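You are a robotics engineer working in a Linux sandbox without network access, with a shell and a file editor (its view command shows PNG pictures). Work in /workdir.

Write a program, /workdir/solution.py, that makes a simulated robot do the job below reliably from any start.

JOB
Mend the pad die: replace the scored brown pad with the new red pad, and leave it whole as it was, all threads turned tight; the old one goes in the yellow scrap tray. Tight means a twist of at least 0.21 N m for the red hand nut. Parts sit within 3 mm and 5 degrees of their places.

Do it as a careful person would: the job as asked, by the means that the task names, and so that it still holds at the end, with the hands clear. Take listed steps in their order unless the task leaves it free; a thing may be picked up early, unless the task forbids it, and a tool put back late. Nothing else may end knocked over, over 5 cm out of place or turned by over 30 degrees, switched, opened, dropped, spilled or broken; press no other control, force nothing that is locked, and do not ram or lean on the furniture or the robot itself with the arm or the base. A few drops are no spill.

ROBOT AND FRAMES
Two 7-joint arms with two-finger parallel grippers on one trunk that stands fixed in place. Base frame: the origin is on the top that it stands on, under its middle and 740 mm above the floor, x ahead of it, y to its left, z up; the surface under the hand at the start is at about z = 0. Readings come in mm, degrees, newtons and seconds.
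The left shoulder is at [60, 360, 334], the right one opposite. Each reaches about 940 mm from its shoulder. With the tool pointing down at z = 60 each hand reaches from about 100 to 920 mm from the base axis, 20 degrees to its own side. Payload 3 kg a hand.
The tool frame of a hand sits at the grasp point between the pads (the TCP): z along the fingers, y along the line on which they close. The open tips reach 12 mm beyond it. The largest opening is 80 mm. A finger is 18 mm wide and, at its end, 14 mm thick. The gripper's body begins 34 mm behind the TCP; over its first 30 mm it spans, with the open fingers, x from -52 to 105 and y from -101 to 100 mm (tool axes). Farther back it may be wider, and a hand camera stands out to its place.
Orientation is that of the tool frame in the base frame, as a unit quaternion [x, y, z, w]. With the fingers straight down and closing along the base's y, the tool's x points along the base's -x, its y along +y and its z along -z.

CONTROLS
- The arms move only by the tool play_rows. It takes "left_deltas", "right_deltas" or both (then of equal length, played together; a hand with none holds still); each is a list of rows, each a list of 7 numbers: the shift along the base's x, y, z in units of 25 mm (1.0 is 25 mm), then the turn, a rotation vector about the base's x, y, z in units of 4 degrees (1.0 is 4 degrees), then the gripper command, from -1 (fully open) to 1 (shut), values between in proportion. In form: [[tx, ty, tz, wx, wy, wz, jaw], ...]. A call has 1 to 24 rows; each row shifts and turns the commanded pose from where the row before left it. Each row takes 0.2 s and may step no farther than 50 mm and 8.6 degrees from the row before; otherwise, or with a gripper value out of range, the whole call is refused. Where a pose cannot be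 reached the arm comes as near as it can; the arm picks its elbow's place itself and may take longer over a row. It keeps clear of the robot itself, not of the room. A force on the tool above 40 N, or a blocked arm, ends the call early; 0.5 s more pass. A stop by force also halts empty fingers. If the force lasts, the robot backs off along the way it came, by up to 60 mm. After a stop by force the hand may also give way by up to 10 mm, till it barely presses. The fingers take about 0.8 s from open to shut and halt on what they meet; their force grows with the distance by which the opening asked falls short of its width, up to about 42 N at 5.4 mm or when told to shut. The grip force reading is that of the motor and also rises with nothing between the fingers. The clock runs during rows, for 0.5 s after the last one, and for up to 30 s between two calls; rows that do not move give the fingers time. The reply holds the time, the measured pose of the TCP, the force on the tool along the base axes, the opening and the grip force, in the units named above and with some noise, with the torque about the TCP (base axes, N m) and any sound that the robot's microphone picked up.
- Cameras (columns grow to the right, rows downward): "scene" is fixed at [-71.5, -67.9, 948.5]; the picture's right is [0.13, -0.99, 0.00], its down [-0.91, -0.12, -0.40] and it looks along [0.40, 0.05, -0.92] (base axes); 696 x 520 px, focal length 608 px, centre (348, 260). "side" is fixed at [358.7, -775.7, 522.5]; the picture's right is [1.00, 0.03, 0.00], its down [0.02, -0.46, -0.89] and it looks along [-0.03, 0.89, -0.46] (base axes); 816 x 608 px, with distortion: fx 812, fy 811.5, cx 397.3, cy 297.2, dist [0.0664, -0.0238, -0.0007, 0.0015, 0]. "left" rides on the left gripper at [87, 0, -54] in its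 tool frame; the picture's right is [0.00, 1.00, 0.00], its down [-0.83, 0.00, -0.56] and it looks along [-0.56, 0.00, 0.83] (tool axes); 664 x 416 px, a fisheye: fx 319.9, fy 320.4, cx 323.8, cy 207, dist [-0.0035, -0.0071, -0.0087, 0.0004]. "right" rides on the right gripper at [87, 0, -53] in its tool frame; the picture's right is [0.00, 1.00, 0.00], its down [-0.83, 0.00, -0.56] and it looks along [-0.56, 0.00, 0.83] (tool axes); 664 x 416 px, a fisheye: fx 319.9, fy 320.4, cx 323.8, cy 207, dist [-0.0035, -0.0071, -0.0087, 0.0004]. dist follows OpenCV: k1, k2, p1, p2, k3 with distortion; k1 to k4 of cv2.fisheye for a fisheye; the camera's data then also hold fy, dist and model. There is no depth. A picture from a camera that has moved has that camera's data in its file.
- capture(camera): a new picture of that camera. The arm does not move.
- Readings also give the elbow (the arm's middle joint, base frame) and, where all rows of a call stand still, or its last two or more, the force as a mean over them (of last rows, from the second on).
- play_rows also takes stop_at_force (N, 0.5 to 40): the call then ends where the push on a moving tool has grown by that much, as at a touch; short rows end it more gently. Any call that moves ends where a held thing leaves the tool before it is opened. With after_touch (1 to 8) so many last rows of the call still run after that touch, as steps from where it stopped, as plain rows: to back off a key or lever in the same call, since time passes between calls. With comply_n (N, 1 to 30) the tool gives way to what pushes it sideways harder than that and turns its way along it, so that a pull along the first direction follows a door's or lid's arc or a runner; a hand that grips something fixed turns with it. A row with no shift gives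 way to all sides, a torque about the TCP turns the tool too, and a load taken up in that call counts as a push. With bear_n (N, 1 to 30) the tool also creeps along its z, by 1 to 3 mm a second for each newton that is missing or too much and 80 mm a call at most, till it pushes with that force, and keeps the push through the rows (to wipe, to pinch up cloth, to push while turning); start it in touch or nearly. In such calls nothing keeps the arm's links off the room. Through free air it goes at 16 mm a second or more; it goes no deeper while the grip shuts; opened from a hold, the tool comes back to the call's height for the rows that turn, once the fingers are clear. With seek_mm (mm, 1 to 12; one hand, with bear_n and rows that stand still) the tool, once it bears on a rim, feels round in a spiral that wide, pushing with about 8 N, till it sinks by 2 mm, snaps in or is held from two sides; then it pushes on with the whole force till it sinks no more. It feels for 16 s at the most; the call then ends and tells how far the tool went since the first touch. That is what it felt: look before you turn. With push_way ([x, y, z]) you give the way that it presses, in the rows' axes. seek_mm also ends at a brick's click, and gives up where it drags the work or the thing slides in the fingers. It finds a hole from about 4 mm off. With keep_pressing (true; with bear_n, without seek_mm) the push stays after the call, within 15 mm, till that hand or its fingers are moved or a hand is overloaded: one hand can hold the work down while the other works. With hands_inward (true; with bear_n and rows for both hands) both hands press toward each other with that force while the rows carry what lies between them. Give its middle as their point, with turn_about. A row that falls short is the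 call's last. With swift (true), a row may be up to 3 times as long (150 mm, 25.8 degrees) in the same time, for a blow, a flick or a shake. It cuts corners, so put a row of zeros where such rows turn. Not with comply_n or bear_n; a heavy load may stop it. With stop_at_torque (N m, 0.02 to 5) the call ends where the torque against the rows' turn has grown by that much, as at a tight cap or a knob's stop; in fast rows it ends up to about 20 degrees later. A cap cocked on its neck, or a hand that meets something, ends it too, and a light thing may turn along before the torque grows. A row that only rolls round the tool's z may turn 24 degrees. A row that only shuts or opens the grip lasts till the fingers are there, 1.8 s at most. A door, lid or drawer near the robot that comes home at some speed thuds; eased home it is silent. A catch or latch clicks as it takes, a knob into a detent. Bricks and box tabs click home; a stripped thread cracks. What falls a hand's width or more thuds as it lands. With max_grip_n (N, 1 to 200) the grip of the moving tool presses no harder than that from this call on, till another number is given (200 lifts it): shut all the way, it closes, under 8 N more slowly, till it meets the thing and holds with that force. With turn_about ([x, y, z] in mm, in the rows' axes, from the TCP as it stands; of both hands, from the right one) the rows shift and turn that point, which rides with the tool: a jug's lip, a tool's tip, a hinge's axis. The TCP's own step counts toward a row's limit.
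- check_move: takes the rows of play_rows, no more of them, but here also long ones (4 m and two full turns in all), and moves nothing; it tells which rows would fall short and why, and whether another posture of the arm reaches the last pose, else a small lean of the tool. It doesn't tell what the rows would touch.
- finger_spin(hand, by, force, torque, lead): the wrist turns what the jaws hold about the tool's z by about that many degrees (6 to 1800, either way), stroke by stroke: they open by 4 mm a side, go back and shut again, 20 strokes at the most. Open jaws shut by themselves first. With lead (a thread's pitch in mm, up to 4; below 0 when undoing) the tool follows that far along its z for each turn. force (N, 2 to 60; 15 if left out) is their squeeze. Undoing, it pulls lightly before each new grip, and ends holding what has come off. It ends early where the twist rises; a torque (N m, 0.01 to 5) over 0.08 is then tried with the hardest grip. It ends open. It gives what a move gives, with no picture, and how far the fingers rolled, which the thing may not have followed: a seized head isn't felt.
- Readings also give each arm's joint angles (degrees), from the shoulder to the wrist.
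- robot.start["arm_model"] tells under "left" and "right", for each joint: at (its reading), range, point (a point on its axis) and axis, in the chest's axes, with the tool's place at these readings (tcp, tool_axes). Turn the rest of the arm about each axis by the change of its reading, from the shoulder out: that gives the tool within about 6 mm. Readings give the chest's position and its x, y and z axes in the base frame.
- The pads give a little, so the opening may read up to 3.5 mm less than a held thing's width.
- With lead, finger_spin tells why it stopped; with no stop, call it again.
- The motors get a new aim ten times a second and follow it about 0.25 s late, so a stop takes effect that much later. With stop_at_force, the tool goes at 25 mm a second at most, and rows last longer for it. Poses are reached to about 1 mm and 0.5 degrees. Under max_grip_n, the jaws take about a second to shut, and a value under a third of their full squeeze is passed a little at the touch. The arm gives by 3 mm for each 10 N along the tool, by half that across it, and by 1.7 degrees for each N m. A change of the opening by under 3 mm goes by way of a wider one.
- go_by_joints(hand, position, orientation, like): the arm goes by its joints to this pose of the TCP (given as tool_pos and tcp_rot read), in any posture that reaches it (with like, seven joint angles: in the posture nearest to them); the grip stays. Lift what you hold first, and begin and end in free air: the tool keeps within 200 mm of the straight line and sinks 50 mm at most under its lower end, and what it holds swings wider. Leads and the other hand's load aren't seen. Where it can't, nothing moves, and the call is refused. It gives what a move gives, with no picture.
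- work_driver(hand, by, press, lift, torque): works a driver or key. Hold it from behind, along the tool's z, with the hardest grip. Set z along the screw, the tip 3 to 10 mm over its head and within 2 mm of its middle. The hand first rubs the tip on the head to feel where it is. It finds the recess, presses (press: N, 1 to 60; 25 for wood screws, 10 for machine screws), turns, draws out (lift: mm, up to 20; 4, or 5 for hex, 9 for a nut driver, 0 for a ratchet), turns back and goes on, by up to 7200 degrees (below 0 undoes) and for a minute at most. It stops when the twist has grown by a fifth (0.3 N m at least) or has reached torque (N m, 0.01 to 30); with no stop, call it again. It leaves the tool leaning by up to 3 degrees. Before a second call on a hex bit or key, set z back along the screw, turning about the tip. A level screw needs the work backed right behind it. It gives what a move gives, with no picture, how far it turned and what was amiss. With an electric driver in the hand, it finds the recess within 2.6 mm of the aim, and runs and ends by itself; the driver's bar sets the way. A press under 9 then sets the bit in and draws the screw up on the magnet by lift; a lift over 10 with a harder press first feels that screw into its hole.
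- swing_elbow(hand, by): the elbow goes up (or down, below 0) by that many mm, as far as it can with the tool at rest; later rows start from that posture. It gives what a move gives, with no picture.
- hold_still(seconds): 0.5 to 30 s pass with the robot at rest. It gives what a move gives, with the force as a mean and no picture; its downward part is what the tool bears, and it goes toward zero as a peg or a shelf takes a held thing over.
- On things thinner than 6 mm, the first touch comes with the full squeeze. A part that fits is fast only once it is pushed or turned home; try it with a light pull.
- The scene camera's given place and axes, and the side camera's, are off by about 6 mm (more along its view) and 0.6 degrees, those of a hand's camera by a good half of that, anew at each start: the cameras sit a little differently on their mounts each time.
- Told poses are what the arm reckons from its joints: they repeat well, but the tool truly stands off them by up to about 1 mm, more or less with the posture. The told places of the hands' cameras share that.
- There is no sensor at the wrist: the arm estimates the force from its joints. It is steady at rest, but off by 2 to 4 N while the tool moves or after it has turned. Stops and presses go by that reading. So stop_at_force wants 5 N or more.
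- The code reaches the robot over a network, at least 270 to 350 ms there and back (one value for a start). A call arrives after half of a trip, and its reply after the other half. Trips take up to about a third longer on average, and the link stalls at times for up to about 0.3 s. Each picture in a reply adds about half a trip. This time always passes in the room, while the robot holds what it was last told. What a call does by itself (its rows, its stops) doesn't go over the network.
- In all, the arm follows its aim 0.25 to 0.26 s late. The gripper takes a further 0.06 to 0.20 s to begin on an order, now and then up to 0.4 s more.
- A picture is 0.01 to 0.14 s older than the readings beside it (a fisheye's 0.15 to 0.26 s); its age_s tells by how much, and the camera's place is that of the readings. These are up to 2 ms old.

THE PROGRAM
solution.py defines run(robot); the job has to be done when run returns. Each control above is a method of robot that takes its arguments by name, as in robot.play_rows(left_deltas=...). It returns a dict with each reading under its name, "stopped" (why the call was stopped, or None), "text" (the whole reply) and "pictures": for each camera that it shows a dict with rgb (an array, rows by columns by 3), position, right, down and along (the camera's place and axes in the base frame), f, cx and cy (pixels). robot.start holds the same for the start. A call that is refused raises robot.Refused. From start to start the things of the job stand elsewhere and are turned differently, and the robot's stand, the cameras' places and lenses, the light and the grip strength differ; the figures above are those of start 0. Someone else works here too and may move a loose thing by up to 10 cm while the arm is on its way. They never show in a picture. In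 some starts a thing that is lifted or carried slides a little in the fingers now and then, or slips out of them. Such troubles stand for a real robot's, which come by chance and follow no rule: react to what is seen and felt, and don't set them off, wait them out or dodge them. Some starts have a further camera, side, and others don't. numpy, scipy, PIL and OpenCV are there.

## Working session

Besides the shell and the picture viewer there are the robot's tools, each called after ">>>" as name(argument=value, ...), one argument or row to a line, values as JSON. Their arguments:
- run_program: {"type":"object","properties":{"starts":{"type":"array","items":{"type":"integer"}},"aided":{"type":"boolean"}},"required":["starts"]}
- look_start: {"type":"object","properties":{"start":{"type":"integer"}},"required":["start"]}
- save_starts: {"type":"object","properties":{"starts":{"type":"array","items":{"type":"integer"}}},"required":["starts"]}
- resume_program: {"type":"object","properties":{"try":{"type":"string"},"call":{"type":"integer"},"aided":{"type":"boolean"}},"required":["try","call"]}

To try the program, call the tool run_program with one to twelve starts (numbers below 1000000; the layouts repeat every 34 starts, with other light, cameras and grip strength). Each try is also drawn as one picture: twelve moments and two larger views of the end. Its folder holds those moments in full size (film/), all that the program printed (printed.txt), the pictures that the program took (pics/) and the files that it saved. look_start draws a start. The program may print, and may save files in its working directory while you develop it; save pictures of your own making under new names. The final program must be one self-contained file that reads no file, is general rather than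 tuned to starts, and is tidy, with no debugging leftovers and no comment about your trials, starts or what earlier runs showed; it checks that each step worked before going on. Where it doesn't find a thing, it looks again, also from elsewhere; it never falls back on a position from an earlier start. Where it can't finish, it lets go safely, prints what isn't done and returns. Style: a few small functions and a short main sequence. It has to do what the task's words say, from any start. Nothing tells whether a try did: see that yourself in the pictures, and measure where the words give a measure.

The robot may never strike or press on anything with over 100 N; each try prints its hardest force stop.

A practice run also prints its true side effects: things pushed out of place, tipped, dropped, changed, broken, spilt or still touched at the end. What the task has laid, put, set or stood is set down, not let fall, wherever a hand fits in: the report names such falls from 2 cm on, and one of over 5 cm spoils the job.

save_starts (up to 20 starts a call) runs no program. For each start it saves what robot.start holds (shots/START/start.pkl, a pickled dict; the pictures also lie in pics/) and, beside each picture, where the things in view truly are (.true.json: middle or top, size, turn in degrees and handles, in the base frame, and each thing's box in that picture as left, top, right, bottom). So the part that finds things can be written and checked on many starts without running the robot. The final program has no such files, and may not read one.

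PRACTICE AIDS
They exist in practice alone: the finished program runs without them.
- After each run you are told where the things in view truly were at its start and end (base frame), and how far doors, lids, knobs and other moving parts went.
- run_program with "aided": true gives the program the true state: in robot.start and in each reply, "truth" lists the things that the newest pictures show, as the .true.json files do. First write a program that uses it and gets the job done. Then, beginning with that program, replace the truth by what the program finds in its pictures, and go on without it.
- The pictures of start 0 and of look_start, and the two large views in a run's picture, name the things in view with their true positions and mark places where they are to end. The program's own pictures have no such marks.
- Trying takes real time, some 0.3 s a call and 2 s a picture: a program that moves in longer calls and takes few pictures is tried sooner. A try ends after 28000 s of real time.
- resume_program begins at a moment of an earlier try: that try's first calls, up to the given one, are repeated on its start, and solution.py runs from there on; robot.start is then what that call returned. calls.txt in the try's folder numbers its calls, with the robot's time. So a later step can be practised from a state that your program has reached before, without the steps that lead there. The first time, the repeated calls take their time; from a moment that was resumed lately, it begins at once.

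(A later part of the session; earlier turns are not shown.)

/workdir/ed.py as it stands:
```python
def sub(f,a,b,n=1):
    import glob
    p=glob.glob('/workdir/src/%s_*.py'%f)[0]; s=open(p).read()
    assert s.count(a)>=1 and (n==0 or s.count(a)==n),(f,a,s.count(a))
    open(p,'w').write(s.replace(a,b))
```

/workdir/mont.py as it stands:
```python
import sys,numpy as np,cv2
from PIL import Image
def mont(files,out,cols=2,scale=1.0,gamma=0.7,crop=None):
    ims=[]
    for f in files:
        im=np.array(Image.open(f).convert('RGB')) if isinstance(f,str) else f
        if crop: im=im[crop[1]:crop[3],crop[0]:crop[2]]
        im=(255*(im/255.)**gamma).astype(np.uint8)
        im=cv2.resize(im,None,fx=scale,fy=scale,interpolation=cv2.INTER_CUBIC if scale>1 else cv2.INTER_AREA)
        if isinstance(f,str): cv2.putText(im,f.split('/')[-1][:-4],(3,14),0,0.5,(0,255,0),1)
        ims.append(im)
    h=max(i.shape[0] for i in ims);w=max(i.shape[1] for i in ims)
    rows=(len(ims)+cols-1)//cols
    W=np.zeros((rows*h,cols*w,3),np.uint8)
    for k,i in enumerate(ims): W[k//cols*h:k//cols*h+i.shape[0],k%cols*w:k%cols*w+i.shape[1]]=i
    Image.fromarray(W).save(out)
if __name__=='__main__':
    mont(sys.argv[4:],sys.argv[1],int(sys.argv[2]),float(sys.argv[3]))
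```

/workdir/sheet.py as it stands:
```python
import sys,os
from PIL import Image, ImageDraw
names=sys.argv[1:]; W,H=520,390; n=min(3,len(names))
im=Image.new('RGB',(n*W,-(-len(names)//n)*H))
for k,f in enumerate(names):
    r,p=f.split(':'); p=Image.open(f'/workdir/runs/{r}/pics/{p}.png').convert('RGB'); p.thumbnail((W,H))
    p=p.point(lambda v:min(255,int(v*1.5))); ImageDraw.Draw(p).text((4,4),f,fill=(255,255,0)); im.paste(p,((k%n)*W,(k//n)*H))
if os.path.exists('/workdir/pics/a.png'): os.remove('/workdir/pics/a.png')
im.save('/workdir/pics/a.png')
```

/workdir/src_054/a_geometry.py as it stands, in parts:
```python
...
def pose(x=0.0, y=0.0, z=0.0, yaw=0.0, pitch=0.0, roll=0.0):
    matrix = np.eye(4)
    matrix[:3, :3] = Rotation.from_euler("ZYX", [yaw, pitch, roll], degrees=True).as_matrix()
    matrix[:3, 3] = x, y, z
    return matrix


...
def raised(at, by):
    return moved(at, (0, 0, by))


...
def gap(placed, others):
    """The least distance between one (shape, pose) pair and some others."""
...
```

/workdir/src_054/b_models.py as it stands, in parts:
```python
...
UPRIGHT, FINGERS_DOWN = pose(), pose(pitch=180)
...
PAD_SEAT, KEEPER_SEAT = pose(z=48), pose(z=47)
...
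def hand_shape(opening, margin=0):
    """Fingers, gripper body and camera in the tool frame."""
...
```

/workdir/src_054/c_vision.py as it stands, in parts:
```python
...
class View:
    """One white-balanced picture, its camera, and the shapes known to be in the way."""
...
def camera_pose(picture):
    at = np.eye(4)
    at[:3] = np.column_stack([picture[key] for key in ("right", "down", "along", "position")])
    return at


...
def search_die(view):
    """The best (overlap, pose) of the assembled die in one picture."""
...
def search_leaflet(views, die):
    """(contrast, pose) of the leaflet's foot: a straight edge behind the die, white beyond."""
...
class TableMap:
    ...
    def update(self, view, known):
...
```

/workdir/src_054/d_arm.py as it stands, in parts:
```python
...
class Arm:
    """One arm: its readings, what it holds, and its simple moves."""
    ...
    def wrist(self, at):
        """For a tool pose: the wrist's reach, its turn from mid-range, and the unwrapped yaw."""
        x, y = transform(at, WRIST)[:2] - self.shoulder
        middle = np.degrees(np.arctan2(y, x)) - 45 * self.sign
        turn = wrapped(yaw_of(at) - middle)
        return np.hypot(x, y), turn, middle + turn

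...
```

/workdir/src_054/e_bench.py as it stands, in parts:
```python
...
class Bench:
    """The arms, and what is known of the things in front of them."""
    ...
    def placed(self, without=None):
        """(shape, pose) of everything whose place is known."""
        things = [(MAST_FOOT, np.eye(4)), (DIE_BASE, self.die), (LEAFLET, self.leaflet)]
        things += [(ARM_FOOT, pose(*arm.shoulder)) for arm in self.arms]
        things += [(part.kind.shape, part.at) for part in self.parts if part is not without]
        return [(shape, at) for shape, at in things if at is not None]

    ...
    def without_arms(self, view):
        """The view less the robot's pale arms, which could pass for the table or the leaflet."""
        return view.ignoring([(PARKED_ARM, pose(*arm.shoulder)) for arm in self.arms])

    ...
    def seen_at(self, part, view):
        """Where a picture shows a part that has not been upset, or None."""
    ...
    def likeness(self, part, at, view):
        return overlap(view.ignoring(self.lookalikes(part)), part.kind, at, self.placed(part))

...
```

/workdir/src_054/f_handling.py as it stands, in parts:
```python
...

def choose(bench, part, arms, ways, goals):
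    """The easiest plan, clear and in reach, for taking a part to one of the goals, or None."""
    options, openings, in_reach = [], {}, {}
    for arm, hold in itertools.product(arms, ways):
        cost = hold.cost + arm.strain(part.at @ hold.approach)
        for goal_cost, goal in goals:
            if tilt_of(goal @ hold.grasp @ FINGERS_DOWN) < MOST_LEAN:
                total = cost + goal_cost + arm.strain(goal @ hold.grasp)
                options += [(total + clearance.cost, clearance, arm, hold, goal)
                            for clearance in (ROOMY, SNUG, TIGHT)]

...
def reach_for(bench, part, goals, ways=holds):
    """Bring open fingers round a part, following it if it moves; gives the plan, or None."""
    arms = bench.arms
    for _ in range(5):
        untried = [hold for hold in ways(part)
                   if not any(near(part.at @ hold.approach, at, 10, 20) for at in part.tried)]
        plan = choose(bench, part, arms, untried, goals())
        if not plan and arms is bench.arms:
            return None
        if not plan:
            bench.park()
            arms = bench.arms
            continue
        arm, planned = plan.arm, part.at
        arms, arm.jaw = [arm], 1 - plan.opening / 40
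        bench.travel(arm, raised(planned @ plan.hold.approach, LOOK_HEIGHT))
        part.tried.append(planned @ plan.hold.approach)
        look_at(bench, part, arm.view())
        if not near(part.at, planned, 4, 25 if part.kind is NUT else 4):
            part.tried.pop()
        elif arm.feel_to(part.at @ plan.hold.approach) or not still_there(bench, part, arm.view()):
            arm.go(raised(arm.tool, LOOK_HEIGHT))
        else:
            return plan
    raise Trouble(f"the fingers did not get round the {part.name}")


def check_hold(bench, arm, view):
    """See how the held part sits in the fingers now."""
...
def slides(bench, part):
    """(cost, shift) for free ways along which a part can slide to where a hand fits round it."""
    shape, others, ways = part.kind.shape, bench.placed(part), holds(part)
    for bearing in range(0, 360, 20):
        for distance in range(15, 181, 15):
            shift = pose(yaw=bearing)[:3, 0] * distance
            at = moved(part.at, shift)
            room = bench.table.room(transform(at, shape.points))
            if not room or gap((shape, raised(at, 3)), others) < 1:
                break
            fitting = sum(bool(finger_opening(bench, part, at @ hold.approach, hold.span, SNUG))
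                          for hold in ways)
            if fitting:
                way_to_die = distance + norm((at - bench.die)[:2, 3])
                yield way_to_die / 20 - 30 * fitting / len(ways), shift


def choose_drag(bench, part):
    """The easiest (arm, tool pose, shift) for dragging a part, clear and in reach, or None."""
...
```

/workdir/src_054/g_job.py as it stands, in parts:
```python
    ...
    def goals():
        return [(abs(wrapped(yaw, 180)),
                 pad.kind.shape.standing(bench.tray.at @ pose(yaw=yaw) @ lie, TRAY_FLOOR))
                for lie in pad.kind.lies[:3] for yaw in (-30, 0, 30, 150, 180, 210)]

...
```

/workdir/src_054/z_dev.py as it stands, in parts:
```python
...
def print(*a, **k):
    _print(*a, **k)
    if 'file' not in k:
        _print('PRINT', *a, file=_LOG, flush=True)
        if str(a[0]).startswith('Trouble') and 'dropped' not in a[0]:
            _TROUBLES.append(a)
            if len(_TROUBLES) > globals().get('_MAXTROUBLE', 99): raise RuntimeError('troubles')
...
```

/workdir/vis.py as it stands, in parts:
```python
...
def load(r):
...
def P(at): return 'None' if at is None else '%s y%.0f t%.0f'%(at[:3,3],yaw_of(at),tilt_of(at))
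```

View /workdir/runs/054_start259/film.png

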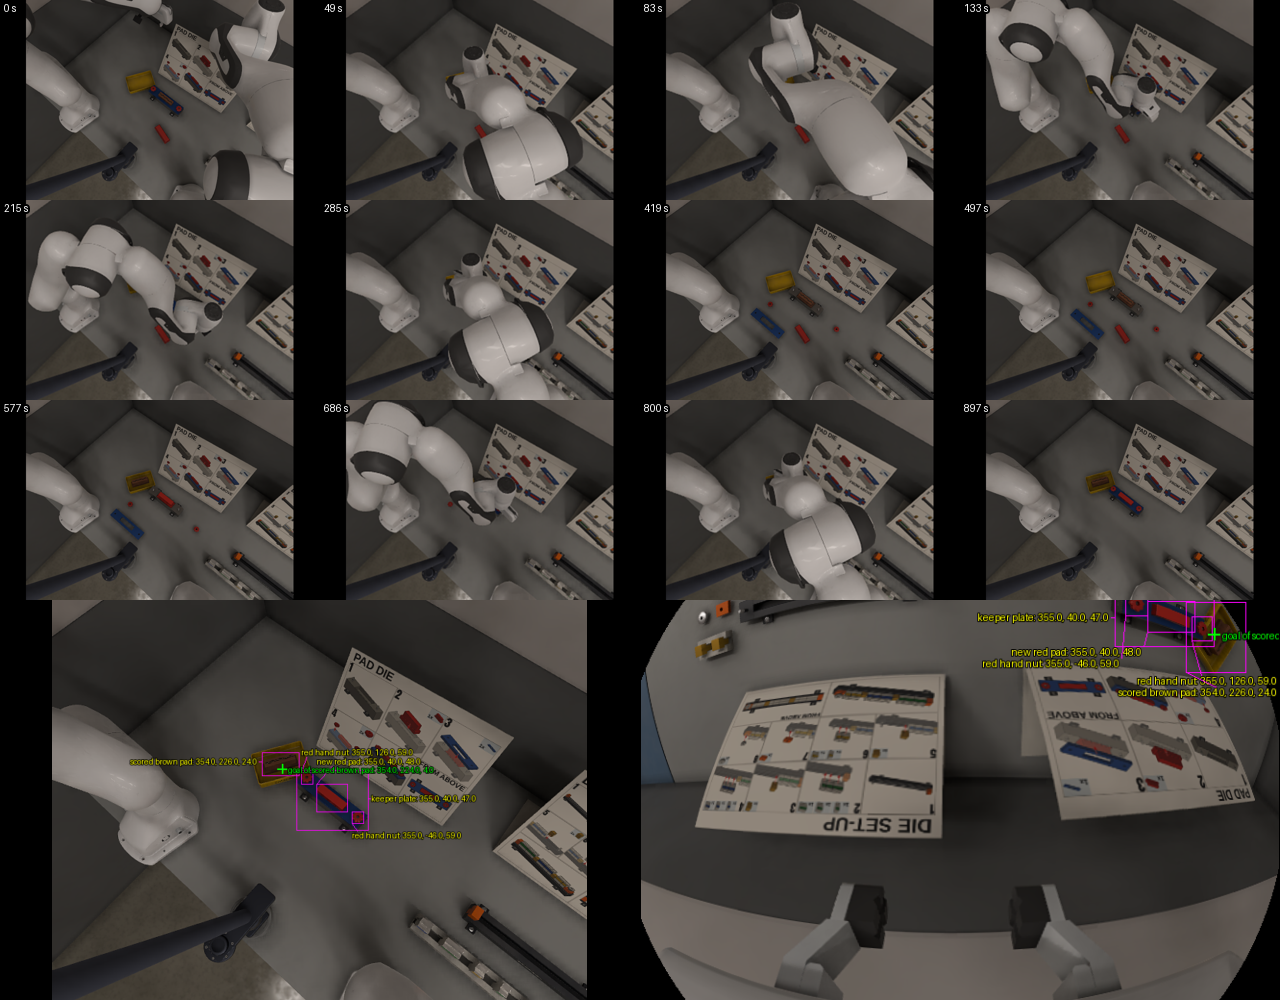

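>>> run_program(
  starts=[262,263,264,265,266,267,268,269,270,271,272,273],
)

```text
start 262: the program ran to its end; ended at 821 s after 350 calls; force stops 0; side effects: none; picture: runs/055_start262/film.png
truly, at the start (base frame, mm): new red pad middle [322.0, -221.0, 20.0], turned 86.0 degrees; keeper plate middle [355.0, 90.0, 47.0], turned -90.0 degrees; red hand nut middle [355.0, 176.0, 59.0], turned -90.0 degrees; red hand nut middle [355.0, 4.0, 59.0], turned -90.0 degrees; scored brown pad middle [355.0, 90.0, 48.0], turned -90.0 degrees; yellow scrap tray top [230.0, 99.0, 4.0], turned -178.0 degrees; pad die leaflet middle [610.0, 131.0, 133.0], turned -95.0 degrees; blue banded die middle [250.0, -280.0, 32.0], turned -90.0 degrees; yellow scrap tray middle [230.0, 99.0, 15.0], turned -178.0 degrees; green banded die middle [250.0, -356.0, 32.0], turned -90.0 degrees
truly, at the end (base frame, mm): new red pad middle [355.0, 90.0, 48.0], turned 90.0 degrees; keeper plate middle [355.0, 90.0, 47.0], turned -90.0 degrees; red hand nut middle [355.0, 176.0, 59.0], turned 125.0 degrees; red hand nut middle [355.0, 4.0, 59.0], turned -49.0 degrees; scored brown pad middle [228.0, 100.0, 24.0], turned 2.0 degrees; yellow scrap tray top [230.0, 99.0, 4.0], turned -178.0 degrees
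The die is mended.

start 263: the program ran to its end; ended at 802 s after 338 calls; force stops 0; side effects: none; picture: runs/055_start263/film.png
truly, at the start (base frame, mm): new red pad middle [162.0, 8.0, 20.0], turned -158.0 degrees; keeper plate middle [305.0, -10.0, 47.0], turned -90.0 degrees; red hand nut middle [305.0, 76.0, 59.0], turned -90.0 degrees; red hand nut middle [305.0, -96.0, 59.0], turned -90.0 degrees; scored brown pad middle [305.0, -10.0, 48.0], turned -90.0 degrees; yellow scrap tray top [315.0, 215.0, 4.0], turned -90.0 degrees; pad die leaflet middle [531.0, -5.0, 133.0], turned -99.0 degrees; yellow scrap tray middle [315.0, 215.0, 15.0], turned -90.0 degrees
truly, at the end (base frame, mm): new red pad middle [305.0, -10.0, 48.0], turned -90.0 degrees; keeper plate middle [305.0, -10.0, 47.0], turned -90.0 degrees; red hand nut middle [305.0, 76.0, 59.0], turned 87.0 degrees; red hand nut middle [305.0, -96.0, 59.0], turned -123.0 degrees; scored brown pad middle [317.0, 215.0, 24.0], turned -90.0 degrees; yellow scrap tray top [315.0, 215.0, 4.0], turned -90.0 degrees
The die is mended.

start 264: the program ran to its end; ended at 1044 s after 442 calls; force stops 0; side effects: none; picture: runs/055_start264/film.png
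truly, at the start (base frame, mm): new red pad middle [454.0, -143.0, 20.0], turned -72.0 degrees; keeper plate middle [355.0, -60.0, 47.0], turned -90.0 degrees; red hand nut middle [355.0, 26.0, 59.0], turned -90.0 degrees; red hand nut middle [355.0, -146.0, 59.0], turned -90.0 degrees; scored brown pad middle [355.0, -60.0, 48.0], turned -90.0 degrees; yellow scrap tray top [365.0, 165.0, 4.0], turned -90.0 degrees; pad die leaflet middle [622.0, -20.0, 133.0], turned -88.0 degrees
truly, at the end (base frame, mm): new red pad middle [355.0, -60.0, 48.0], turned -90.0 degrees; keeper plate middle [356.0, -60.0, 47.0], turned -90.0 degrees; red hand nut middle [355.0, 26.0, 59.0], turned -99.0 degrees; red hand nut middle [355.0, -146.0, 59.0], turned 94.0 degrees; scored brown pad middle [368.0, 166.0, 24.0], turned -90.0 degrees; yellow scrap tray top [365.0, 165.0, 4.0], turned -90.0 degrees
Trouble: the left nut left the fingers.
Trouble: the keeper plate left the fingers.
The die is mended.

start 265: the program ran to its end; ended at 850 s after 351 calls; force stops 0; side effects: none; picture: runs/055_start265/film.png
truly, at the start (base frame, mm): new red pad middle [259.0, -6.0, 20.0], turned 81.0 degrees; keeper plate middle [355.0, -60.0, 47.0], turned -90.0 degrees; red hand nut middle [355.0, 26.0, 59.0], turned -90.0 degrees; red hand nut middle [355.0, -146.0, 59.0], turned -90.0 degrees; scored brown pad middle [355.0, -60.0, 48.0], turned -90.0 degrees; yellow scrap tray top [397.0, 104.0, 4.0], turned 126.0 degrees; yellow scrap tray middle [397.0, 104.0, 15.0], turned 126.0 degrees; pad die leaflet middle [604.0, -140.0, 133.0], turned -91.0 degrees; blue banded die middle [250.0, -430.0, 32.0], turned -90.0 degrees
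truly, at the end (base frame, mm): new red pad middle [355.0, -60.0, 48.0], turned 90.0 degrees; keeper plate middle [355.0, -60.0, 47.0], turned -90.0 degrees; red hand nut middle [355.0, 26.0, 59.0], turned 28.0 degrees; red hand nut middle [355.0, -146.0, 59.0], turned 41.0 degrees; scored brown pad middle [397.0, 104.0, 24.0], turned -54.0 degrees; yellow scrap tray top [397.0, 104.0, 4.0], turned 126.0 degrees
The die is mended.

start 266: the program ran to its end; ended at 821 s after 343 calls; force stops 0; side effects: none; picture: runs/055_start266/film.png
truly, at the start (base frame, mm): new red pad middle [262.0, -251.0, 20.0], turned -19.0 degrees; keeper plate middle [355.0, -10.0, 47.0], turned -90.0 degrees; red hand nut middle [355.0, 76.0, 59.0], turned -90.0 degrees; red hand nut middle [355.0, -96.0, 59.0], turned -90.0 degrees; scored brown pad middle [355.0, -10.0, 48.0], turned -90.0 degrees; yellow scrap tray top [343.0, 172.0, 4.0], turned 98.0 degrees; pad die leaflet middle [614.0, 126.0, 133.0], turned -92.0 degrees; yellow scrap tray middle [343.0, 172.0, 15.0], turned 98.0 degrees; die set-up leaflet middle [624.0, -630.0, 133.0], turned -90.0 degrees
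truly, at the end (base frame, mm): new red pad middle [355.0, -10.0, 48.0], turned 90.0 degrees; keeper plate middle [355.0, -10.0, 47.0], turned -90.0 degrees; red hand nut middle [355.0, 76.0, 59.0], turned 75.0 degrees; red hand nut middle [355.0, -96.0, 59.0], turned 99.0 degrees; scored brown pad middle [344.0, 173.0, 24.0], turned -81.0 degrees; yellow scrap tray top [343.0, 172.0, 4.0], turned 98.0 degrees
The die is mended.

start 267: the program ran to its end; ended at 841 s after 361 calls; force stops 0; side effects: none; picture: runs/055_start267/film.png
truly, at the start (base frame, mm): new red pad middle [320.0, -131.0, 20.0], turned -42.0 degrees; keeper plate middle [355.0, 40.0, 47.0], turned -90.0 degrees; red hand nut middle [355.0, 126.0, 59.0], turned -90.0 degrees; red hand nut middle [355.0, -46.0, 59.0], turned -90.0 degrees; scored brown pad middle [355.0, 40.0, 48.0], turned -90.0 degrees; yellow scrap tray top [365.0, 265.0, 4.0], turned -90.0 degrees; pad die leaflet middle [594.0, 102.0, 133.0], turned -81.0 degrees; yellow scrap tray middle [365.0, 265.0, 15.0], turned -90.0 degrees; die set-up leaflet middle [624.0, -580.0, 133.0], turned -90.0 degrees
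truly, at the end (base frame, mm): new red pad middle [355.0, 40.0, 48.0], turned -90.0 degrees; keeper plate middle [355.0, 40.0, 47.0], turned -90.0 degrees; red hand nut middle [355.0, 126.0, 59.0], turned 76.0 degrees; red hand nut middle [355.0, -46.0, 59.0], turned 57.0 degrees; scored brown pad middle [363.0, 264.0, 24.0], turned -89.0 degrees; yellow scrap tray top [365.0, 265.0, 4.0], turned -90.0 degrees
The die is mended.

start 268: the program ran to its end; ended at 876 s after 380 calls; force stops 0; side effects: none; picture: runs/055_start268/film.png
truly, at the start (base frame, mm): new red pad middle [192.0, -38.0, 20.0], turned -39.0 degrees; keeper plate middle [355.0, -60.0, 47.0], turned -90.0 degrees; red hand nut middle [355.0, 26.0, 59.0], turned -90.0 degrees; red hand nut middle [355.0, -146.0, 59.0], turned -90.0 degrees; scored brown pad middle [355.0, -60.0, 48.0], turned -90.0 degrees; yellow scrap tray top [365.0, 165.0, 4.0], turned -90.0 degrees; pad die leaflet middle [576.0, -170.0, 133.0], turned -94.0 degrees; yellow scrap tray middle [365.0, 165.0, 15.0], turned -90.0 degrees
truly, at the end (base frame, mm): new red pad middle [355.0, -60.0, 48.0], turned -90.0 degrees; keeper plate middle [355.0, -60.0, 47.0], turned -90.0 degrees; red hand nut middle [355.0, 26.0, 59.0], turned 74.0 degrees; red hand nut middle [355.0, -146.0, 59.0], turned 49.0 degrees; scored brown pad middle [368.0, 167.0, 24.0], turned -90.0 degrees; yellow scrap tray top [365.0, 165.0, 4.0], turned -90.0 degrees
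Trouble: the brown pad left the fingers.
The die is mended.

start 269: the program ran to its end; ended at 823 s after 346 calls; force stops 0; side effects: none; picture: runs/055_start269/film.png
truly, at the start (base frame, mm): new red pad middle [299.0, -130.0, 20.0], turned 73.0 degrees; keeper plate middle [305.0, 90.0, 47.0], turned -90.0 degrees; red hand nut middle [305.0, 176.0, 59.0], turned -90.0 degrees; red hand nut middle [305.0, 4.0, 59.0], turned -90.0 degrees; scored brown pad middle [305.0, 90.0, 48.0], turned -90.0 degrees; yellow scrap tray top [182.0, 43.0, 4.0], turned -6.0 degrees; pad die leaflet middle [537.0, 181.0, 133.0], turned -88.0 degrees
truly, at the end (base frame, mm): new red pad middle [305.0, 90.0, 48.0], turned 90.0 degrees; keeper plate middle [305.0, 90.0, 47.0], turned -90.0 degrees; red hand nut middle [305.0, 176.0, 59.0], turned 22.0 degrees; red hand nut middle [305.0, 4.0, 59.0], turned 54.0 degrees; scored brown pad middle [181.0, 44.0, 24.0], turned -7.0 degrees; yellow scrap tray top [182.0, 43.0, 4.0], turned -6.0 degrees
The die is mended.

start 270: the program ran to its end; ended at 794 s after 343 calls; force stops 0; side effects: none; picture: runs/055_start270/film.png
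truly, at the start (base frame, mm): new red pad middle [235.0, -201.0, 20.0], turned 99.0 degrees; keeper plate middle [355.0, 40.0, 47.0], turned -90.0 degrees; red hand nut middle [355.0, 126.0, 59.0], turned -90.0 degrees; red hand nut middle [355.0, -46.0, 59.0], turned -90.0 degrees; scored brown pad middle [355.0, 40.0, 48.0], turned -90.0 degrees; yellow scrap tray top [232.0, 10.0, 4.0], turned 57.0 degrees; pad die leaflet middle [553.0, -11.0, 133.0], turned -90.0 degrees; die set-up leaflet middle [624.0, -580.0, 133.0], turned -90.0 degrees
truly, at the end (base frame, mm): new red pad middle [355.0, 40.0, 48.0], turned 90.0 degrees; keeper plate middle [355.0, 40.0, 47.0], turned -90.0 degrees; red hand nut middle [355.0, 126.0, 59.0], turned 34.0 degrees; red hand nut middle [355.0, -46.0, 59.0], turned 56.0 degrees; scored brown pad middle [232.0, 10.0, 24.0], turned -123.0 degrees; yellow scrap tray top [232.0, 10.0, 4.0], turned 58.0 degrees
The die is mended.

start 271: the program ran to its end; ended at 855 s after 348 calls; force stops 0; side effects: none; picture: runs/055_start271/film.png
truly, at the start (base frame, mm): new red pad middle [330.0, -170.0, 20.0], turned -129.0 degrees; keeper plate middle [355.0, 40.0, 47.0], turned -90.0 degrees; red hand nut middle [355.0, 126.0, 59.0], turned -90.0 degrees; red hand nut middle [355.0, -46.0, 59.0], turned -90.0 degrees; scored brown pad middle [355.0, 40.0, 48.0], turned -90.0 degrees; yellow scrap tray top [250.0, 70.0, 4.0], turned -83.0 degrees; pad die leaflet middle [569.0, -74.0, 133.0], turned -88.0 degrees; blue banded die middle [250.0, -330.0, 32.0], turned -90.0 degrees
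truly, at the end (base frame, mm): new red pad middle [355.0, 40.0, 48.0], turned -90.0 degrees; keeper plate middle [355.0, 40.0, 47.0], turned -90.0 degrees; red hand nut middle [355.0, 126.0, 59.0], turned -14.0 degrees; red hand nut middle [355.0, -46.0, 59.0], turned 57.0 degrees; scored brown pad middle [249.0, 73.0, 24.0], turned -83.0 degrees; yellow scrap tray top [250.0, 70.0, 4.0], turned -83.0 degrees
The die is mended.

start 272: the program ran to its end; ended at 797 s after 346 calls; force stops 0; side effects: none; picture: runs/055_start272/film.png
truly, at the start (base frame, mm): new red pad middle [239.0, -186.0, 20.0], turned -50.0 degrees; keeper plate middle [355.0, -60.0, 47.0], turned -90.0 degrees; red hand nut middle [355.0, 26.0, 59.0], turned -90.0 degrees; red hand nut middle [355.0, -146.0, 59.0], turned -90.0 degrees; scored brown pad middle [355.0, -60.0, 48.0], turned -90.0 degrees; yellow scrap tray top [365.0, 165.0, 4.0], turned -90.0 degrees; pad die leaflet middle [572.0, -153.0, 133.0], turned -103.0 degrees; yellow scrap tray middle [365.0, 165.0, 15.0], turned -90.0 degrees; blue banded die middle [250.0, -430.0, 32.0], turned -90.0 degrees; green banded die middle [250.0, -506.0, 32.0], turned -90.0 degrees; die set-up leaflet middle [624.0, -680.0, 133.0], turned -90.0 degrees
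truly, at the end (base frame, mm): new red pad middle [355.0, -60.0, 48.0], turned -90.0 degrees; keeper plate middle [355.0, -60.0, 47.0], turned -90.0 degrees; red hand nut middle [355.0, 26.0, 59.0], turned 76.0 degrees; red hand nut middle [355.0, -146.0, 59.0], turned 55.0 degrees; scored brown pad middle [369.0, 163.0, 24.0], turned -90.0 degrees; yellow scrap tray top [365.0, 165.0, 4.0], turned -90.0 degrees
The die is mended.

start 273: the program ran to its end; ended at 782 s after 350 calls; force stops 2, the hardest at 40 N; side effects: none; picture: runs/055_start273/film.png
truly, at the start (base frame, mm): new red pad middle [85.0, -102.0, 20.0], turned -153.0 degrees; keeper plate middle [255.0, -60.0, 47.0], turned -90.0 degrees; red hand nut middle [255.0, 26.0, 59.0], turned -90.0 degrees; red hand nut middle [255.0, -146.0, 59.0], turned -90.0 degrees; scored brown pad middle [255.0, -60.0, 48.0], turned -90.0 degrees; yellow scrap tray top [269.0, 118.0, 4.0], turned 172.0 degrees; pad die leaflet middle [500.0, -68.0, 133.0], turned -82.0 degrees; die set-up leaflet middle [524.0, -680.0, 133.0], turned -90.0 degrees; yellow scrap tray middle [269.0, 118.0, 15.0], turned 172.0 degrees
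truly, at the end (base frame, mm): new red pad middle [255.0, -60.0, 48.0], turned -90.0 degrees; keeper plate middle [345.0, -72.0, 8.0], turned 110.0 degrees; red hand nut middle [280.0, 241.0, 7.0], turned -1.0 degrees; red hand nut middle [311.0, -240.0, 7.0], turned 0.0 degrees; scored brown pad middle [271.0, 121.0, 24.0], turned -8.0 degrees; yellow scrap tray top [269.0, 118.0, 4.0], turned 172.0 degrees
Trouble: the right arm stopped short: stopped in row 21 (right hand): the force on the tool passed its limit at 40 N (the readings are from after the stop); the commanded pose is now the measured one.
Trouble: no hand has a clear way with the keeper plate.
Trouble: no hand has a clear way with the keeper plate.
Trouble: no hand has a clear way with the keeper plate.
Trouble: no hand has a clear way with the keeper plate.
Trouble: no hand has a clear way with the keeper plate.
Not done: put on the keeper plate; screw the right nut tight; screw the left nut tight; see that the brown pad is still in the tray
```

```bash
cd /workdir; sed -n '236,285p' runs/055_start273/calls.txt | tr '\n' ';'; ls runs/055_start273/pics | grep png | awk -F_ '$1>270 && $1<345' | tr '\n' ' '; ls runs/055_start273 runs/055_start273/film
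```

```text
236 570.0 s go_by_joints;237 573.7 s play_rows;238 574.0 s capture;239 578.3 s play_rows;240 578.7 s capture;241 580.6 s play_rows;242 583.4 s play_rows;243 583.8 s capture;244 584.4 s check_move;245 587.8 s play_rows;246 588.2 s capture;247 590.2 s play_rows;248 593.1 s play_rows;249 594.8 s play_rows;250 596.2 s play_rows;251 596.6 s capture;252 600.0 s play_rows;253 602.9 s go_by_joints;254 603.2 s capture;255 604.8 s check_move;256 605.1 s check_move;257 608.6 s go_by_joints;258 612.5 s play_rows;259 612.8 s capture;260 613.6 s check_move;261 614.0 s check_move;262 619.8 s play_rows;263 623.5 s play_rows;264 623.9 s capture;265 628.4 s play_rows;266 628.7 s capture;267 630.9 s play_rows;268 633.7 s play_rows;269 634.1 s capture;270 634.7 s check_move;271 640.5 s play_rows;272 645.5 s play_rows;273 652.7 s check_move;274 655.0 s play_rows;275 656.3 s play_rows;276 657.7 s play_rows;277 659.3 s play_rows;278 662.6 s play_rows;279 667.2 s go_by_joints;280 667.6 s capture;281 668.8 s capture;282 669.4 s check_move;283 672.3 s go_by_joints;284 678.0 s play_rows;285 678.3 s capture;278_left.png 280_left.png 283_left.png 286_left.png 292_left.png 295_scene.png 300_right.png 305_right.png 307_right.png 310_right.png 322_scene.png 323_scene.png 327_left.png 330_left.png 333_left.png 336_left.png runs/055_start273:
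calls.txt
film
film.png
pics
printed.txt
solution.py

runs/055_start273/film:
00_0s.png
01_39s.png
02_89s.png
03_128s.png
04_182s.png
05_250s.png
06_379s.png
07_499s.png
08_593s.png
09_668s.png
10_734s.png
11_782s.png
```

View /workdir/runs/055_start273/film.png

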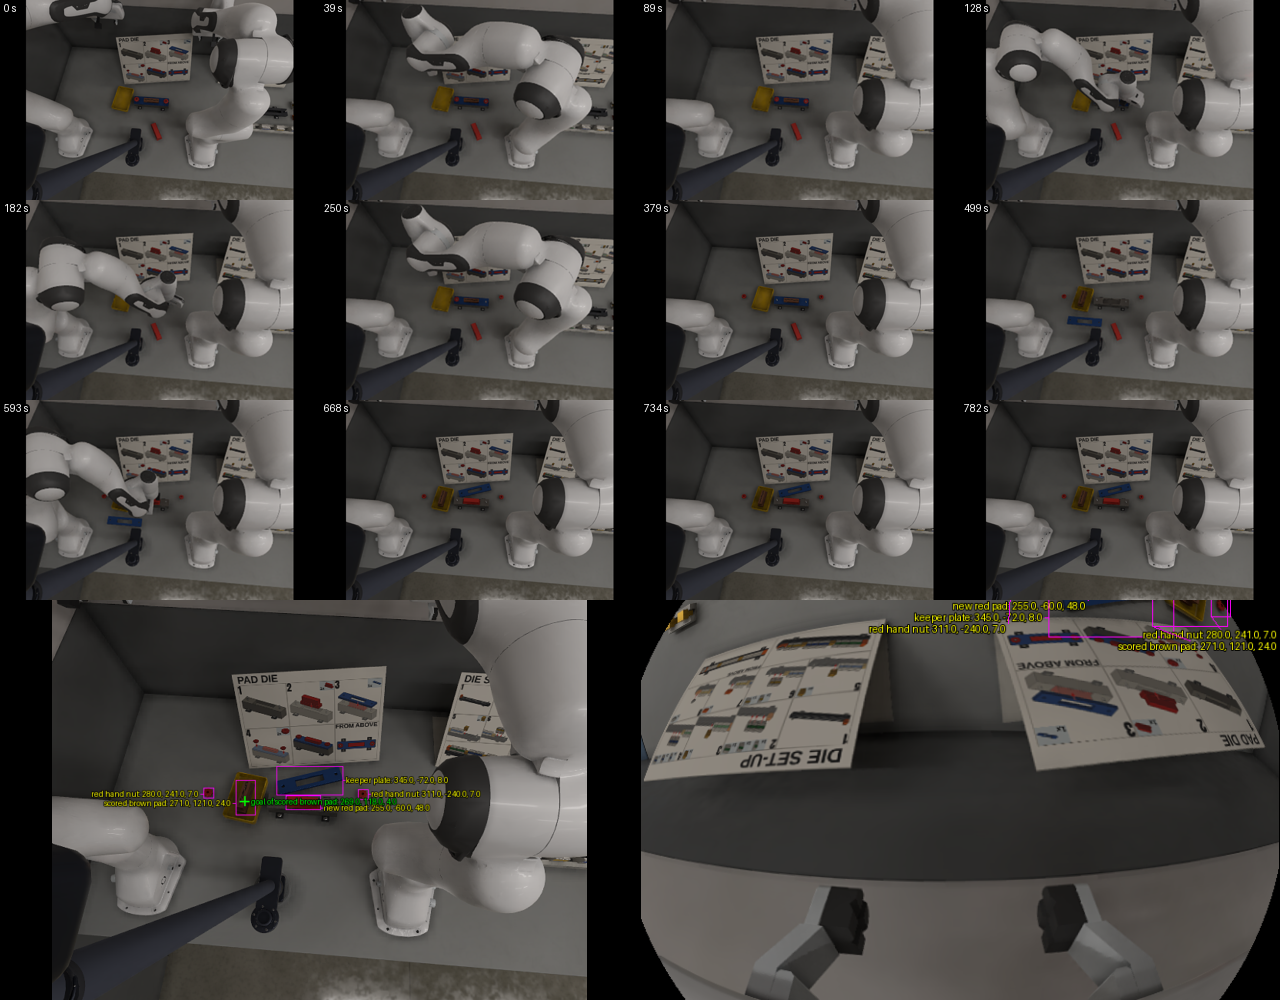

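```bash
cd /workdir && python sheet.py 055_start273:295_scene 055_start273:300_right 055_start273:305_right 055_start273:310_right; cat > solution.py <<'E'
def run(robot):
    print("\n".join(l for l in robot.start["text"].split("\n") if not l.startswith(("left","chest"))))
    for c in ("scene","right","side"):
        try: robot.capture(camera=c)
        except robot.Refused as e: print(e)
E
```

```text
(no output)
```

View /workdir/pics/a.png

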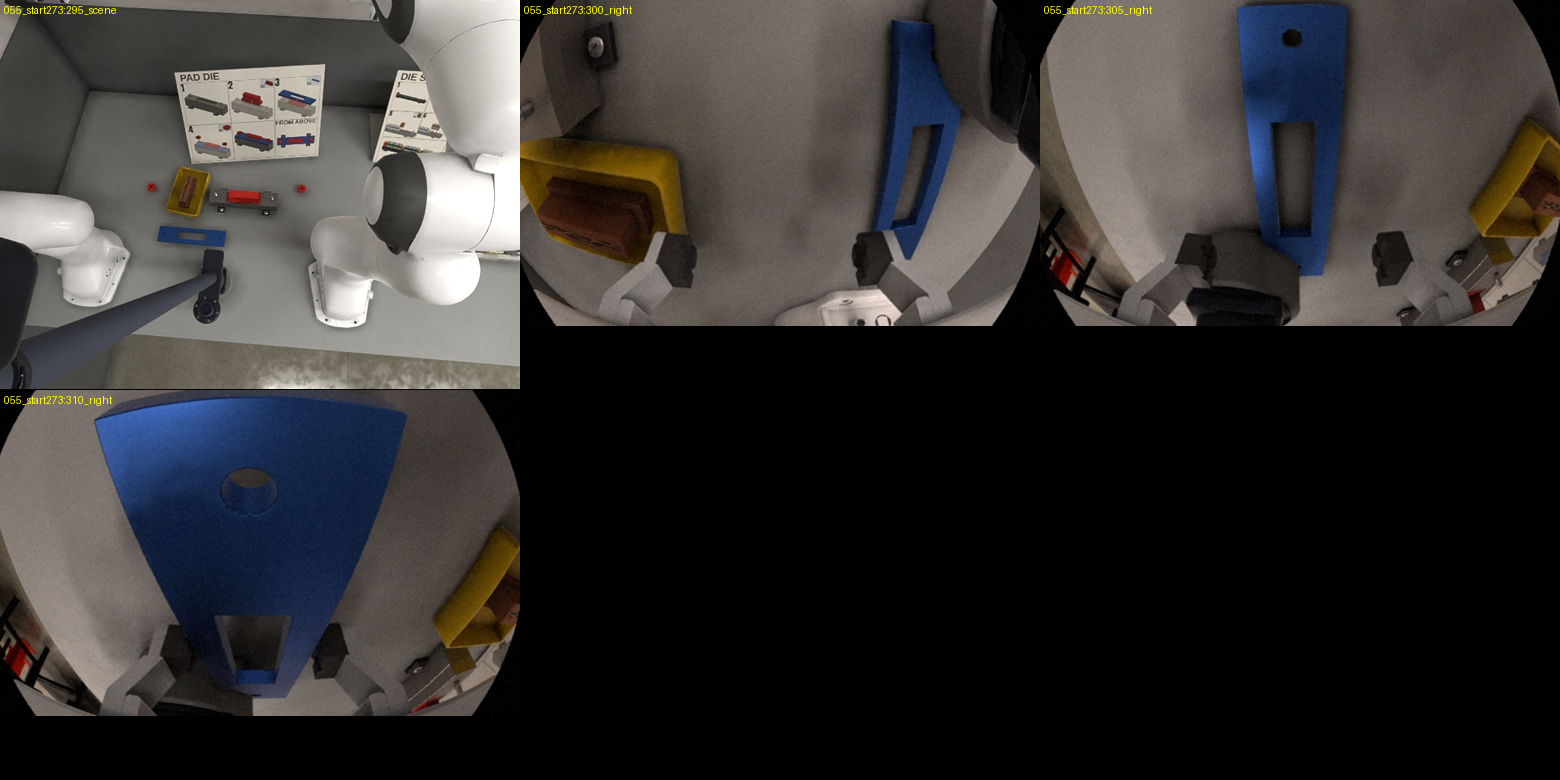

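>>> resume_program(
  try="055_start273",
  call=271,
)

```text
start 273: the program ran to its end; ended at 642 s after 3 calls; force stops 0; side effects: pd keeper is still touched; picture: runs/056_start273/film.png
truly, at the start (base frame, mm): new red pad middle [85.0, -102.0, 20.0], turned -153.0 degrees; keeper plate middle [255.0, -60.0, 47.0], turned -90.0 degrees; red hand nut middle [255.0, 26.0, 59.0], turned -90.0 degrees; red hand nut middle [255.0, -146.0, 59.0], turned -90.0 degrees; scored brown pad middle [255.0, -60.0, 48.0], turned -90.0 degrees; yellow scrap tray top [269.0, 118.0, 4.0], turned 172.0 degrees; pad die leaflet middle [500.0, -68.0, 133.0], turned -82.0 degrees; die set-up leaflet middle [524.0, -680.0, 133.0], turned -90.0 degrees; yellow scrap tray middle [269.0, 118.0, 15.0], turned 172.0 degrees
truly, at the end (base frame, mm): new red pad middle [255.0, -60.0, 48.0], turned -90.0 degrees; keeper plate middle [217.0, 34.0, 148.0], turned -155.0 degrees; red hand nut middle [280.0, 241.0, 7.0], turned -1.0 degrees; red hand nut middle [311.0, -240.0, 7.0], turned 0.0 degrees; scored brown pad middle [271.0, 121.0, 24.0], turned -8.0 degrees; yellow scrap tray top [269.0, 118.0, 4.0], turned 172.0 degrees; yellow scrap tray middle [269.0, 118.0, 15.0], turned 172.0 degrees; pad die leaflet middle [500.0, -68.0, 133.0], turned -82.0 degrees
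t: 640.5
right_tool_pos: [224.0, 36.8, 173.9]
right_tcp_rot: [0.975, 0.216, -0.045, 0.007]
right_contact_force: [1.0, 0.0, -1.9]
right_ft_torque: [-0.11, 0.15, 0.05]
right_opening: 47.8
right_gripper_force: 33.1
right_joint angles: [-31.5, 21.2, 95.3, 146.7, -26.5, 42.5, -119.3]
right_elbow: [194.0, -345.9, 630.8]
right joints allow a turn about the tool's z of: [250.0, -110.0]
```

>>> resume_program(
  try="055_start273",
  call=272,
)

```text
start 273: the program ran to its end; ended at 647 s after 3 calls; force stops 1, the hardest at 40 N; side effects: pd keeper is still touched; picture: runs/057_start273/film.png
truly, at the start (base frame, mm): new red pad middle [85.0, -102.0, 20.0], turned -153.0 degrees; keeper plate middle [255.0, -60.0, 47.0], turned -90.0 degrees; red hand nut middle [255.0, 26.0, 59.0], turned -90.0 degrees; red hand nut middle [255.0, -146.0, 59.0], turned -90.0 degrees; scored brown pad middle [255.0, -60.0, 48.0], turned -90.0 degrees; yellow scrap tray top [269.0, 118.0, 4.0], turned 172.0 degrees; pad die leaflet middle [500.0, -68.0, 133.0], turned -82.0 degrees; die set-up leaflet middle [524.0, -680.0, 133.0], turned -90.0 degrees; yellow scrap tray middle [269.0, 118.0, 15.0], turned 172.0 degrees
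truly, at the end (base frame, mm): new red pad middle [255.0, -60.0, 48.0], turned -90.0 degrees; keeper plate middle [253.0, -67.0, 105.0], turned 90.0 degrees; red hand nut middle [280.0, 241.0, 7.0], turned -1.0 degrees; red hand nut middle [311.0, -240.0, 7.0], turned 0.0 degrees; scored brown pad middle [271.0, 121.0, 24.0], turned -8.0 degrees; yellow scrap tray top [269.0, 118.0, 4.0], turned 172.0 degrees; yellow scrap tray middle [269.0, 118.0, 15.0], turned 172.0 degrees; pad die leaflet middle [500.0, -68.0, 133.0], turned -82.0 degrees; blue banded die middle [150.0, -430.0, 32.0], turned -90.0 degrees; green banded die middle [150.0, -506.0, 32.0], turned -90.0 degrees
t: 645.6
right_tool_pos: [253.0, -78.2, 122.3]
right_tcp_rot: [-0.701, 0.704, 0.077, 0.083]
right_contact_force: [0.0, -3.7, 1.1]
right_ft_torque: [-0.17, -0.04, -0.14]
right_opening: 47.8
right_gripper_force: 33.1
right_joint angles: [-77.7, 12.5, 122.1, 172.5, -19.5, 5.0, -26.5]
right_elbow: [134.0, -369.9, 651.8]
right joints allow a turn about the tool's z of: [180.0, -80.0]
stops so far: 1, the hardest at 40 N
stopped in row 21 (right hand): the force on the tool passed its limit at 40 N (the readings are from after the stop); the commanded pose is now the measured one
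```

```bash
cd /workdir && cp solution_054.py solution.py; ls runs/056_start273/pics runs/057_start273/pics | grep png | tr '\n' ' '; cat sheet.py
```

```text
319_scene.png 320_right.png 321_side.png 321_scene.png 322_right.png 323_side.png import sys,os
from PIL import Image, ImageDraw
names=sys.argv[1:]; W,H=520,390; n=min(3,len(names))
im=Image.new('RGB',(n*W,-(-len(names)//n)*H))
for k,f in enumerate(names):
    r,p=f.split(':'); p=Image.open(f'/workdir/runs/{r}/pics/{p}.png').convert('RGB'); p.thumbnail((W,H))
    p=p.point(lambda v:min(255,int(v*1.5))); ImageDraw.Draw(p).text((4,4),f,fill=(255,255,0)); im.paste(p,((k%n)*W,(k//n)*H))
if os.path.exists('/workdir/pics/a.png'): os.remove('/workdir/pics/a.png')
im.save('/workdir/pics/a.png')
```

```bash
cd /workdir && python sheet.py 056_start273:320_right 056_start273:321_side 057_start273:323_side 055_start273:307_right 055_start273:322_scene 055_start273:330_left; python - <<'E'
import json
for n in ('300_right','305_right','307_right','310_right'):
    j=json.load(open(f'/workdir/runs/055_start273/pics/{n}.json')); print(n,j['position'],j['right'])
E
```

```text
300_right [130.9, 3.0, 127.1] [-1.0, 0.0015, 0.0017]
305_right [23.0, 204.6, 127.7] [0.9936, 0.113, 0.0005]
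307_right [22.7, 204.9, 67.9] [0.9926, 0.1215, 0.0005]
310_right [23.9, 204.7, 107.4] [0.9909, 0.1346, 0.01]
```

View /workdir/pics/a.png

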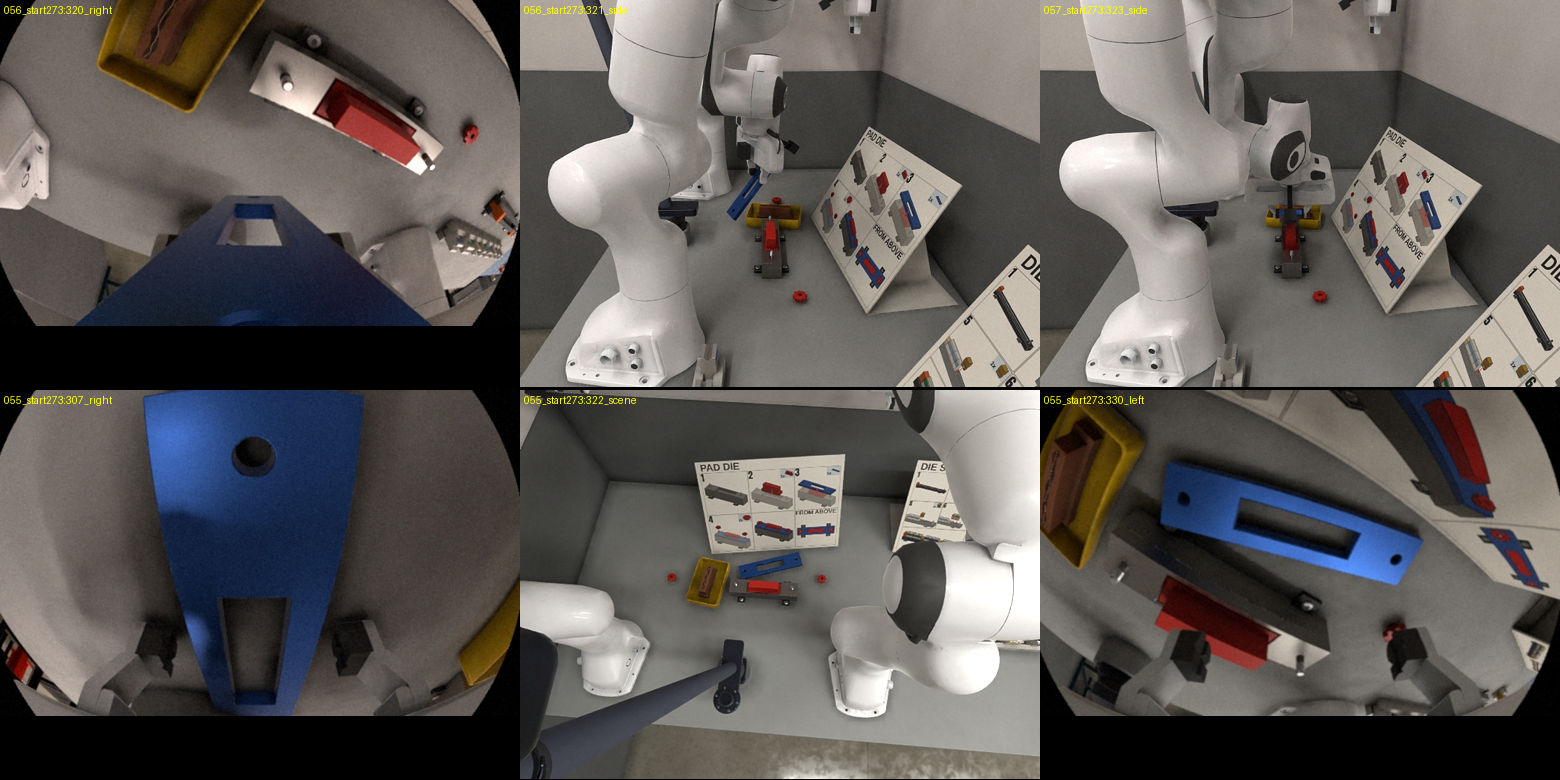

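```bash
cd /workdir && python - <<'E'
from ed import sub
sub('f','''def choose(bench, part, arms, ways, goals):
    """The easiest plan, clear and in reach, for taking a part to one of the goals, or None."""
''','''def overhung(bench, part):
    """True if something is over a part, so that it cannot be lifted straight up."""
    return any(gap((part.kind.shape, raised(part.at, z)), bench.placed(part)) <= 0
               for z in (30, 60, 90))


def choose(bench, part, arms, ways, goals):
    """The easiest plan, clear and in reach, for taking a part to one of the goals, or None."""
''')
sub('f',"        plan = choose(bench, part, arms, untried, goals())\n","        plan = None if overhung(bench, part) else choose(bench, part, arms, untried, goals())\n")
sub('f','''    for bearing in range(0, 360, 20):
        for distance in range(15, 181, 15):
''','''    least_gaps = [min(gap((shape, raised(part.at, 3)), [other]) - 0.5, 1) for other in others]
    for bearing in range(0, 360, 20):
        for distance in range(15, 181, 15):
''')
sub('f','''            if not room or gap((shape, raised(at, 3)), others) < 1:
                break
''','''            gaps = np.array([gap((shape, raised(at, 3)), [other]) for other in others])
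            if not room or any(gaps < least_gaps):
                break
''')
sub('f',"            if fitting:\n","            if fitting and gaps.min() >= 1:\n")
E
cat > t273.py <<'E'
from vis import *
import json
def pic(run,n):
    j=json.load(open(f'/workdir/runs/{run}/pics/{n}.json')); j['rgb']=cv2.imread(f'/workdir/runs/{run}/pics/{n}.png')[...,::-1]; return j
Arm.can_reach=lambda s,*c: s.wrist(c[-1])[0]>280 and abs(s.wrist(c[-1])[1])<150
b=Bench(_R); b.die=pose(255,-60,0,-90)
v=View(pic('055_start273','295_scene'))
F=sorted(glob.glob('runs/055_start273/pics/*_scene.png'))[1].split('/')[-1][:-4]
v0=View(pic('055_start273',F)); v.at=b.die@inv(search_die(v0)[1])@v.at
b.leaflet=search_leaflet([b.without_arms(v)],b.die)[1]
b.new_pad.at=b.die@PAD_SEAT; b.old_pad.at=pose(271,121,24,-8); b.tray.at=pose(269,118,15,172); b.nuts[0].at=pose(311,-240,7); b.nuts[1].at=pose(280,241,7)
b.keeper.at=b.seen_at(b.keeper,v); print(P(b.keeper.at),P(b.leaflet))
b.table.update(b.without_arms(v),b.placed())
a=b.arms[1]
def hv(run,n,o):
    p=pic(run,n); a.tool=camera_pose(p)@inv(a.mounting); return View(p,None,[(hand_shape(o),a.tool)])
if __name__=='__main__':
    b.keeper.at=pose(35,105,5,97); b.keeper.at=k0=b.seen_at(b.keeper,hv('055_start273','305_right',68)); print('moved',P(k0),overhung(b,b.keeper))
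    for at in (k0,pose(345,-72,8,110,-2)):
        b.keeper.at=at; t=time.time(); S=sorted(slides(b,b.keeper),key=first); print(len(S),S[:2],time.time()-t)
        d=choose_drag(b,b.keeper); print(d and (d[0].side,P(d[1]@FINGERS_DOWN),d[2]))
    v=hv('055_start273','307_right',48); a.load=b.keeper; a.grasp=inv(k0)@a.tool
    for r,n in ('055_start273','310_right'),('057_start273','322_right'),('057_start273','322_right'):
        v=hv(r,n,48); b.keeper.at=a.tool@inv(a.grasp); check_hold(b,a,v); print(n,P(b.keeper.at),P(FINGERS_DOWN@inv(a.grasp)),b.likeness(b.keeper,b.keeper.at,v))
E
python t273.py
```

```text
Traceback (most recent call last):
  File "/workdir/t273.py", line 6, in <module>
    b=Bench(_R); b.die=pose(255,-60,0,-90)
            ^^
NameError: name '_R' is not defined
```

```bash
cd /workdir && sed -i "1s/.*/exec(open('vis.py').read())/" t273.py && python t273.py
```

```text
[129.8  91.3   5. ] y89 t0 [408.1 -78.9   0. ] y8 t0
moved [ 34.8 107.7   5. ] y98 t0 True
23 [(np.float64(-4.168963777626107), array([90.,  0.,  0.])), (np.float64(-0.6219142694883182), array([84.6, 30.8,  0. ]))] 8.26139521598816
None
0 [] 1.5732691287994385
None
310_right [ 37.7 108.5  43.6] y98 t14 [10.2  0.1 -9.9] y-179 t13 0.9655052868781419
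322_right [252.4 -86.8 128.5] y-90 t2 [-8.6  0.1  7.8] y-179 t15 0.06514657980456026
322_right [252.4 -87.  128.5] y-90 t3 [-8.9  0.1  7.8] y-179 t15 0.06513026052104208
```

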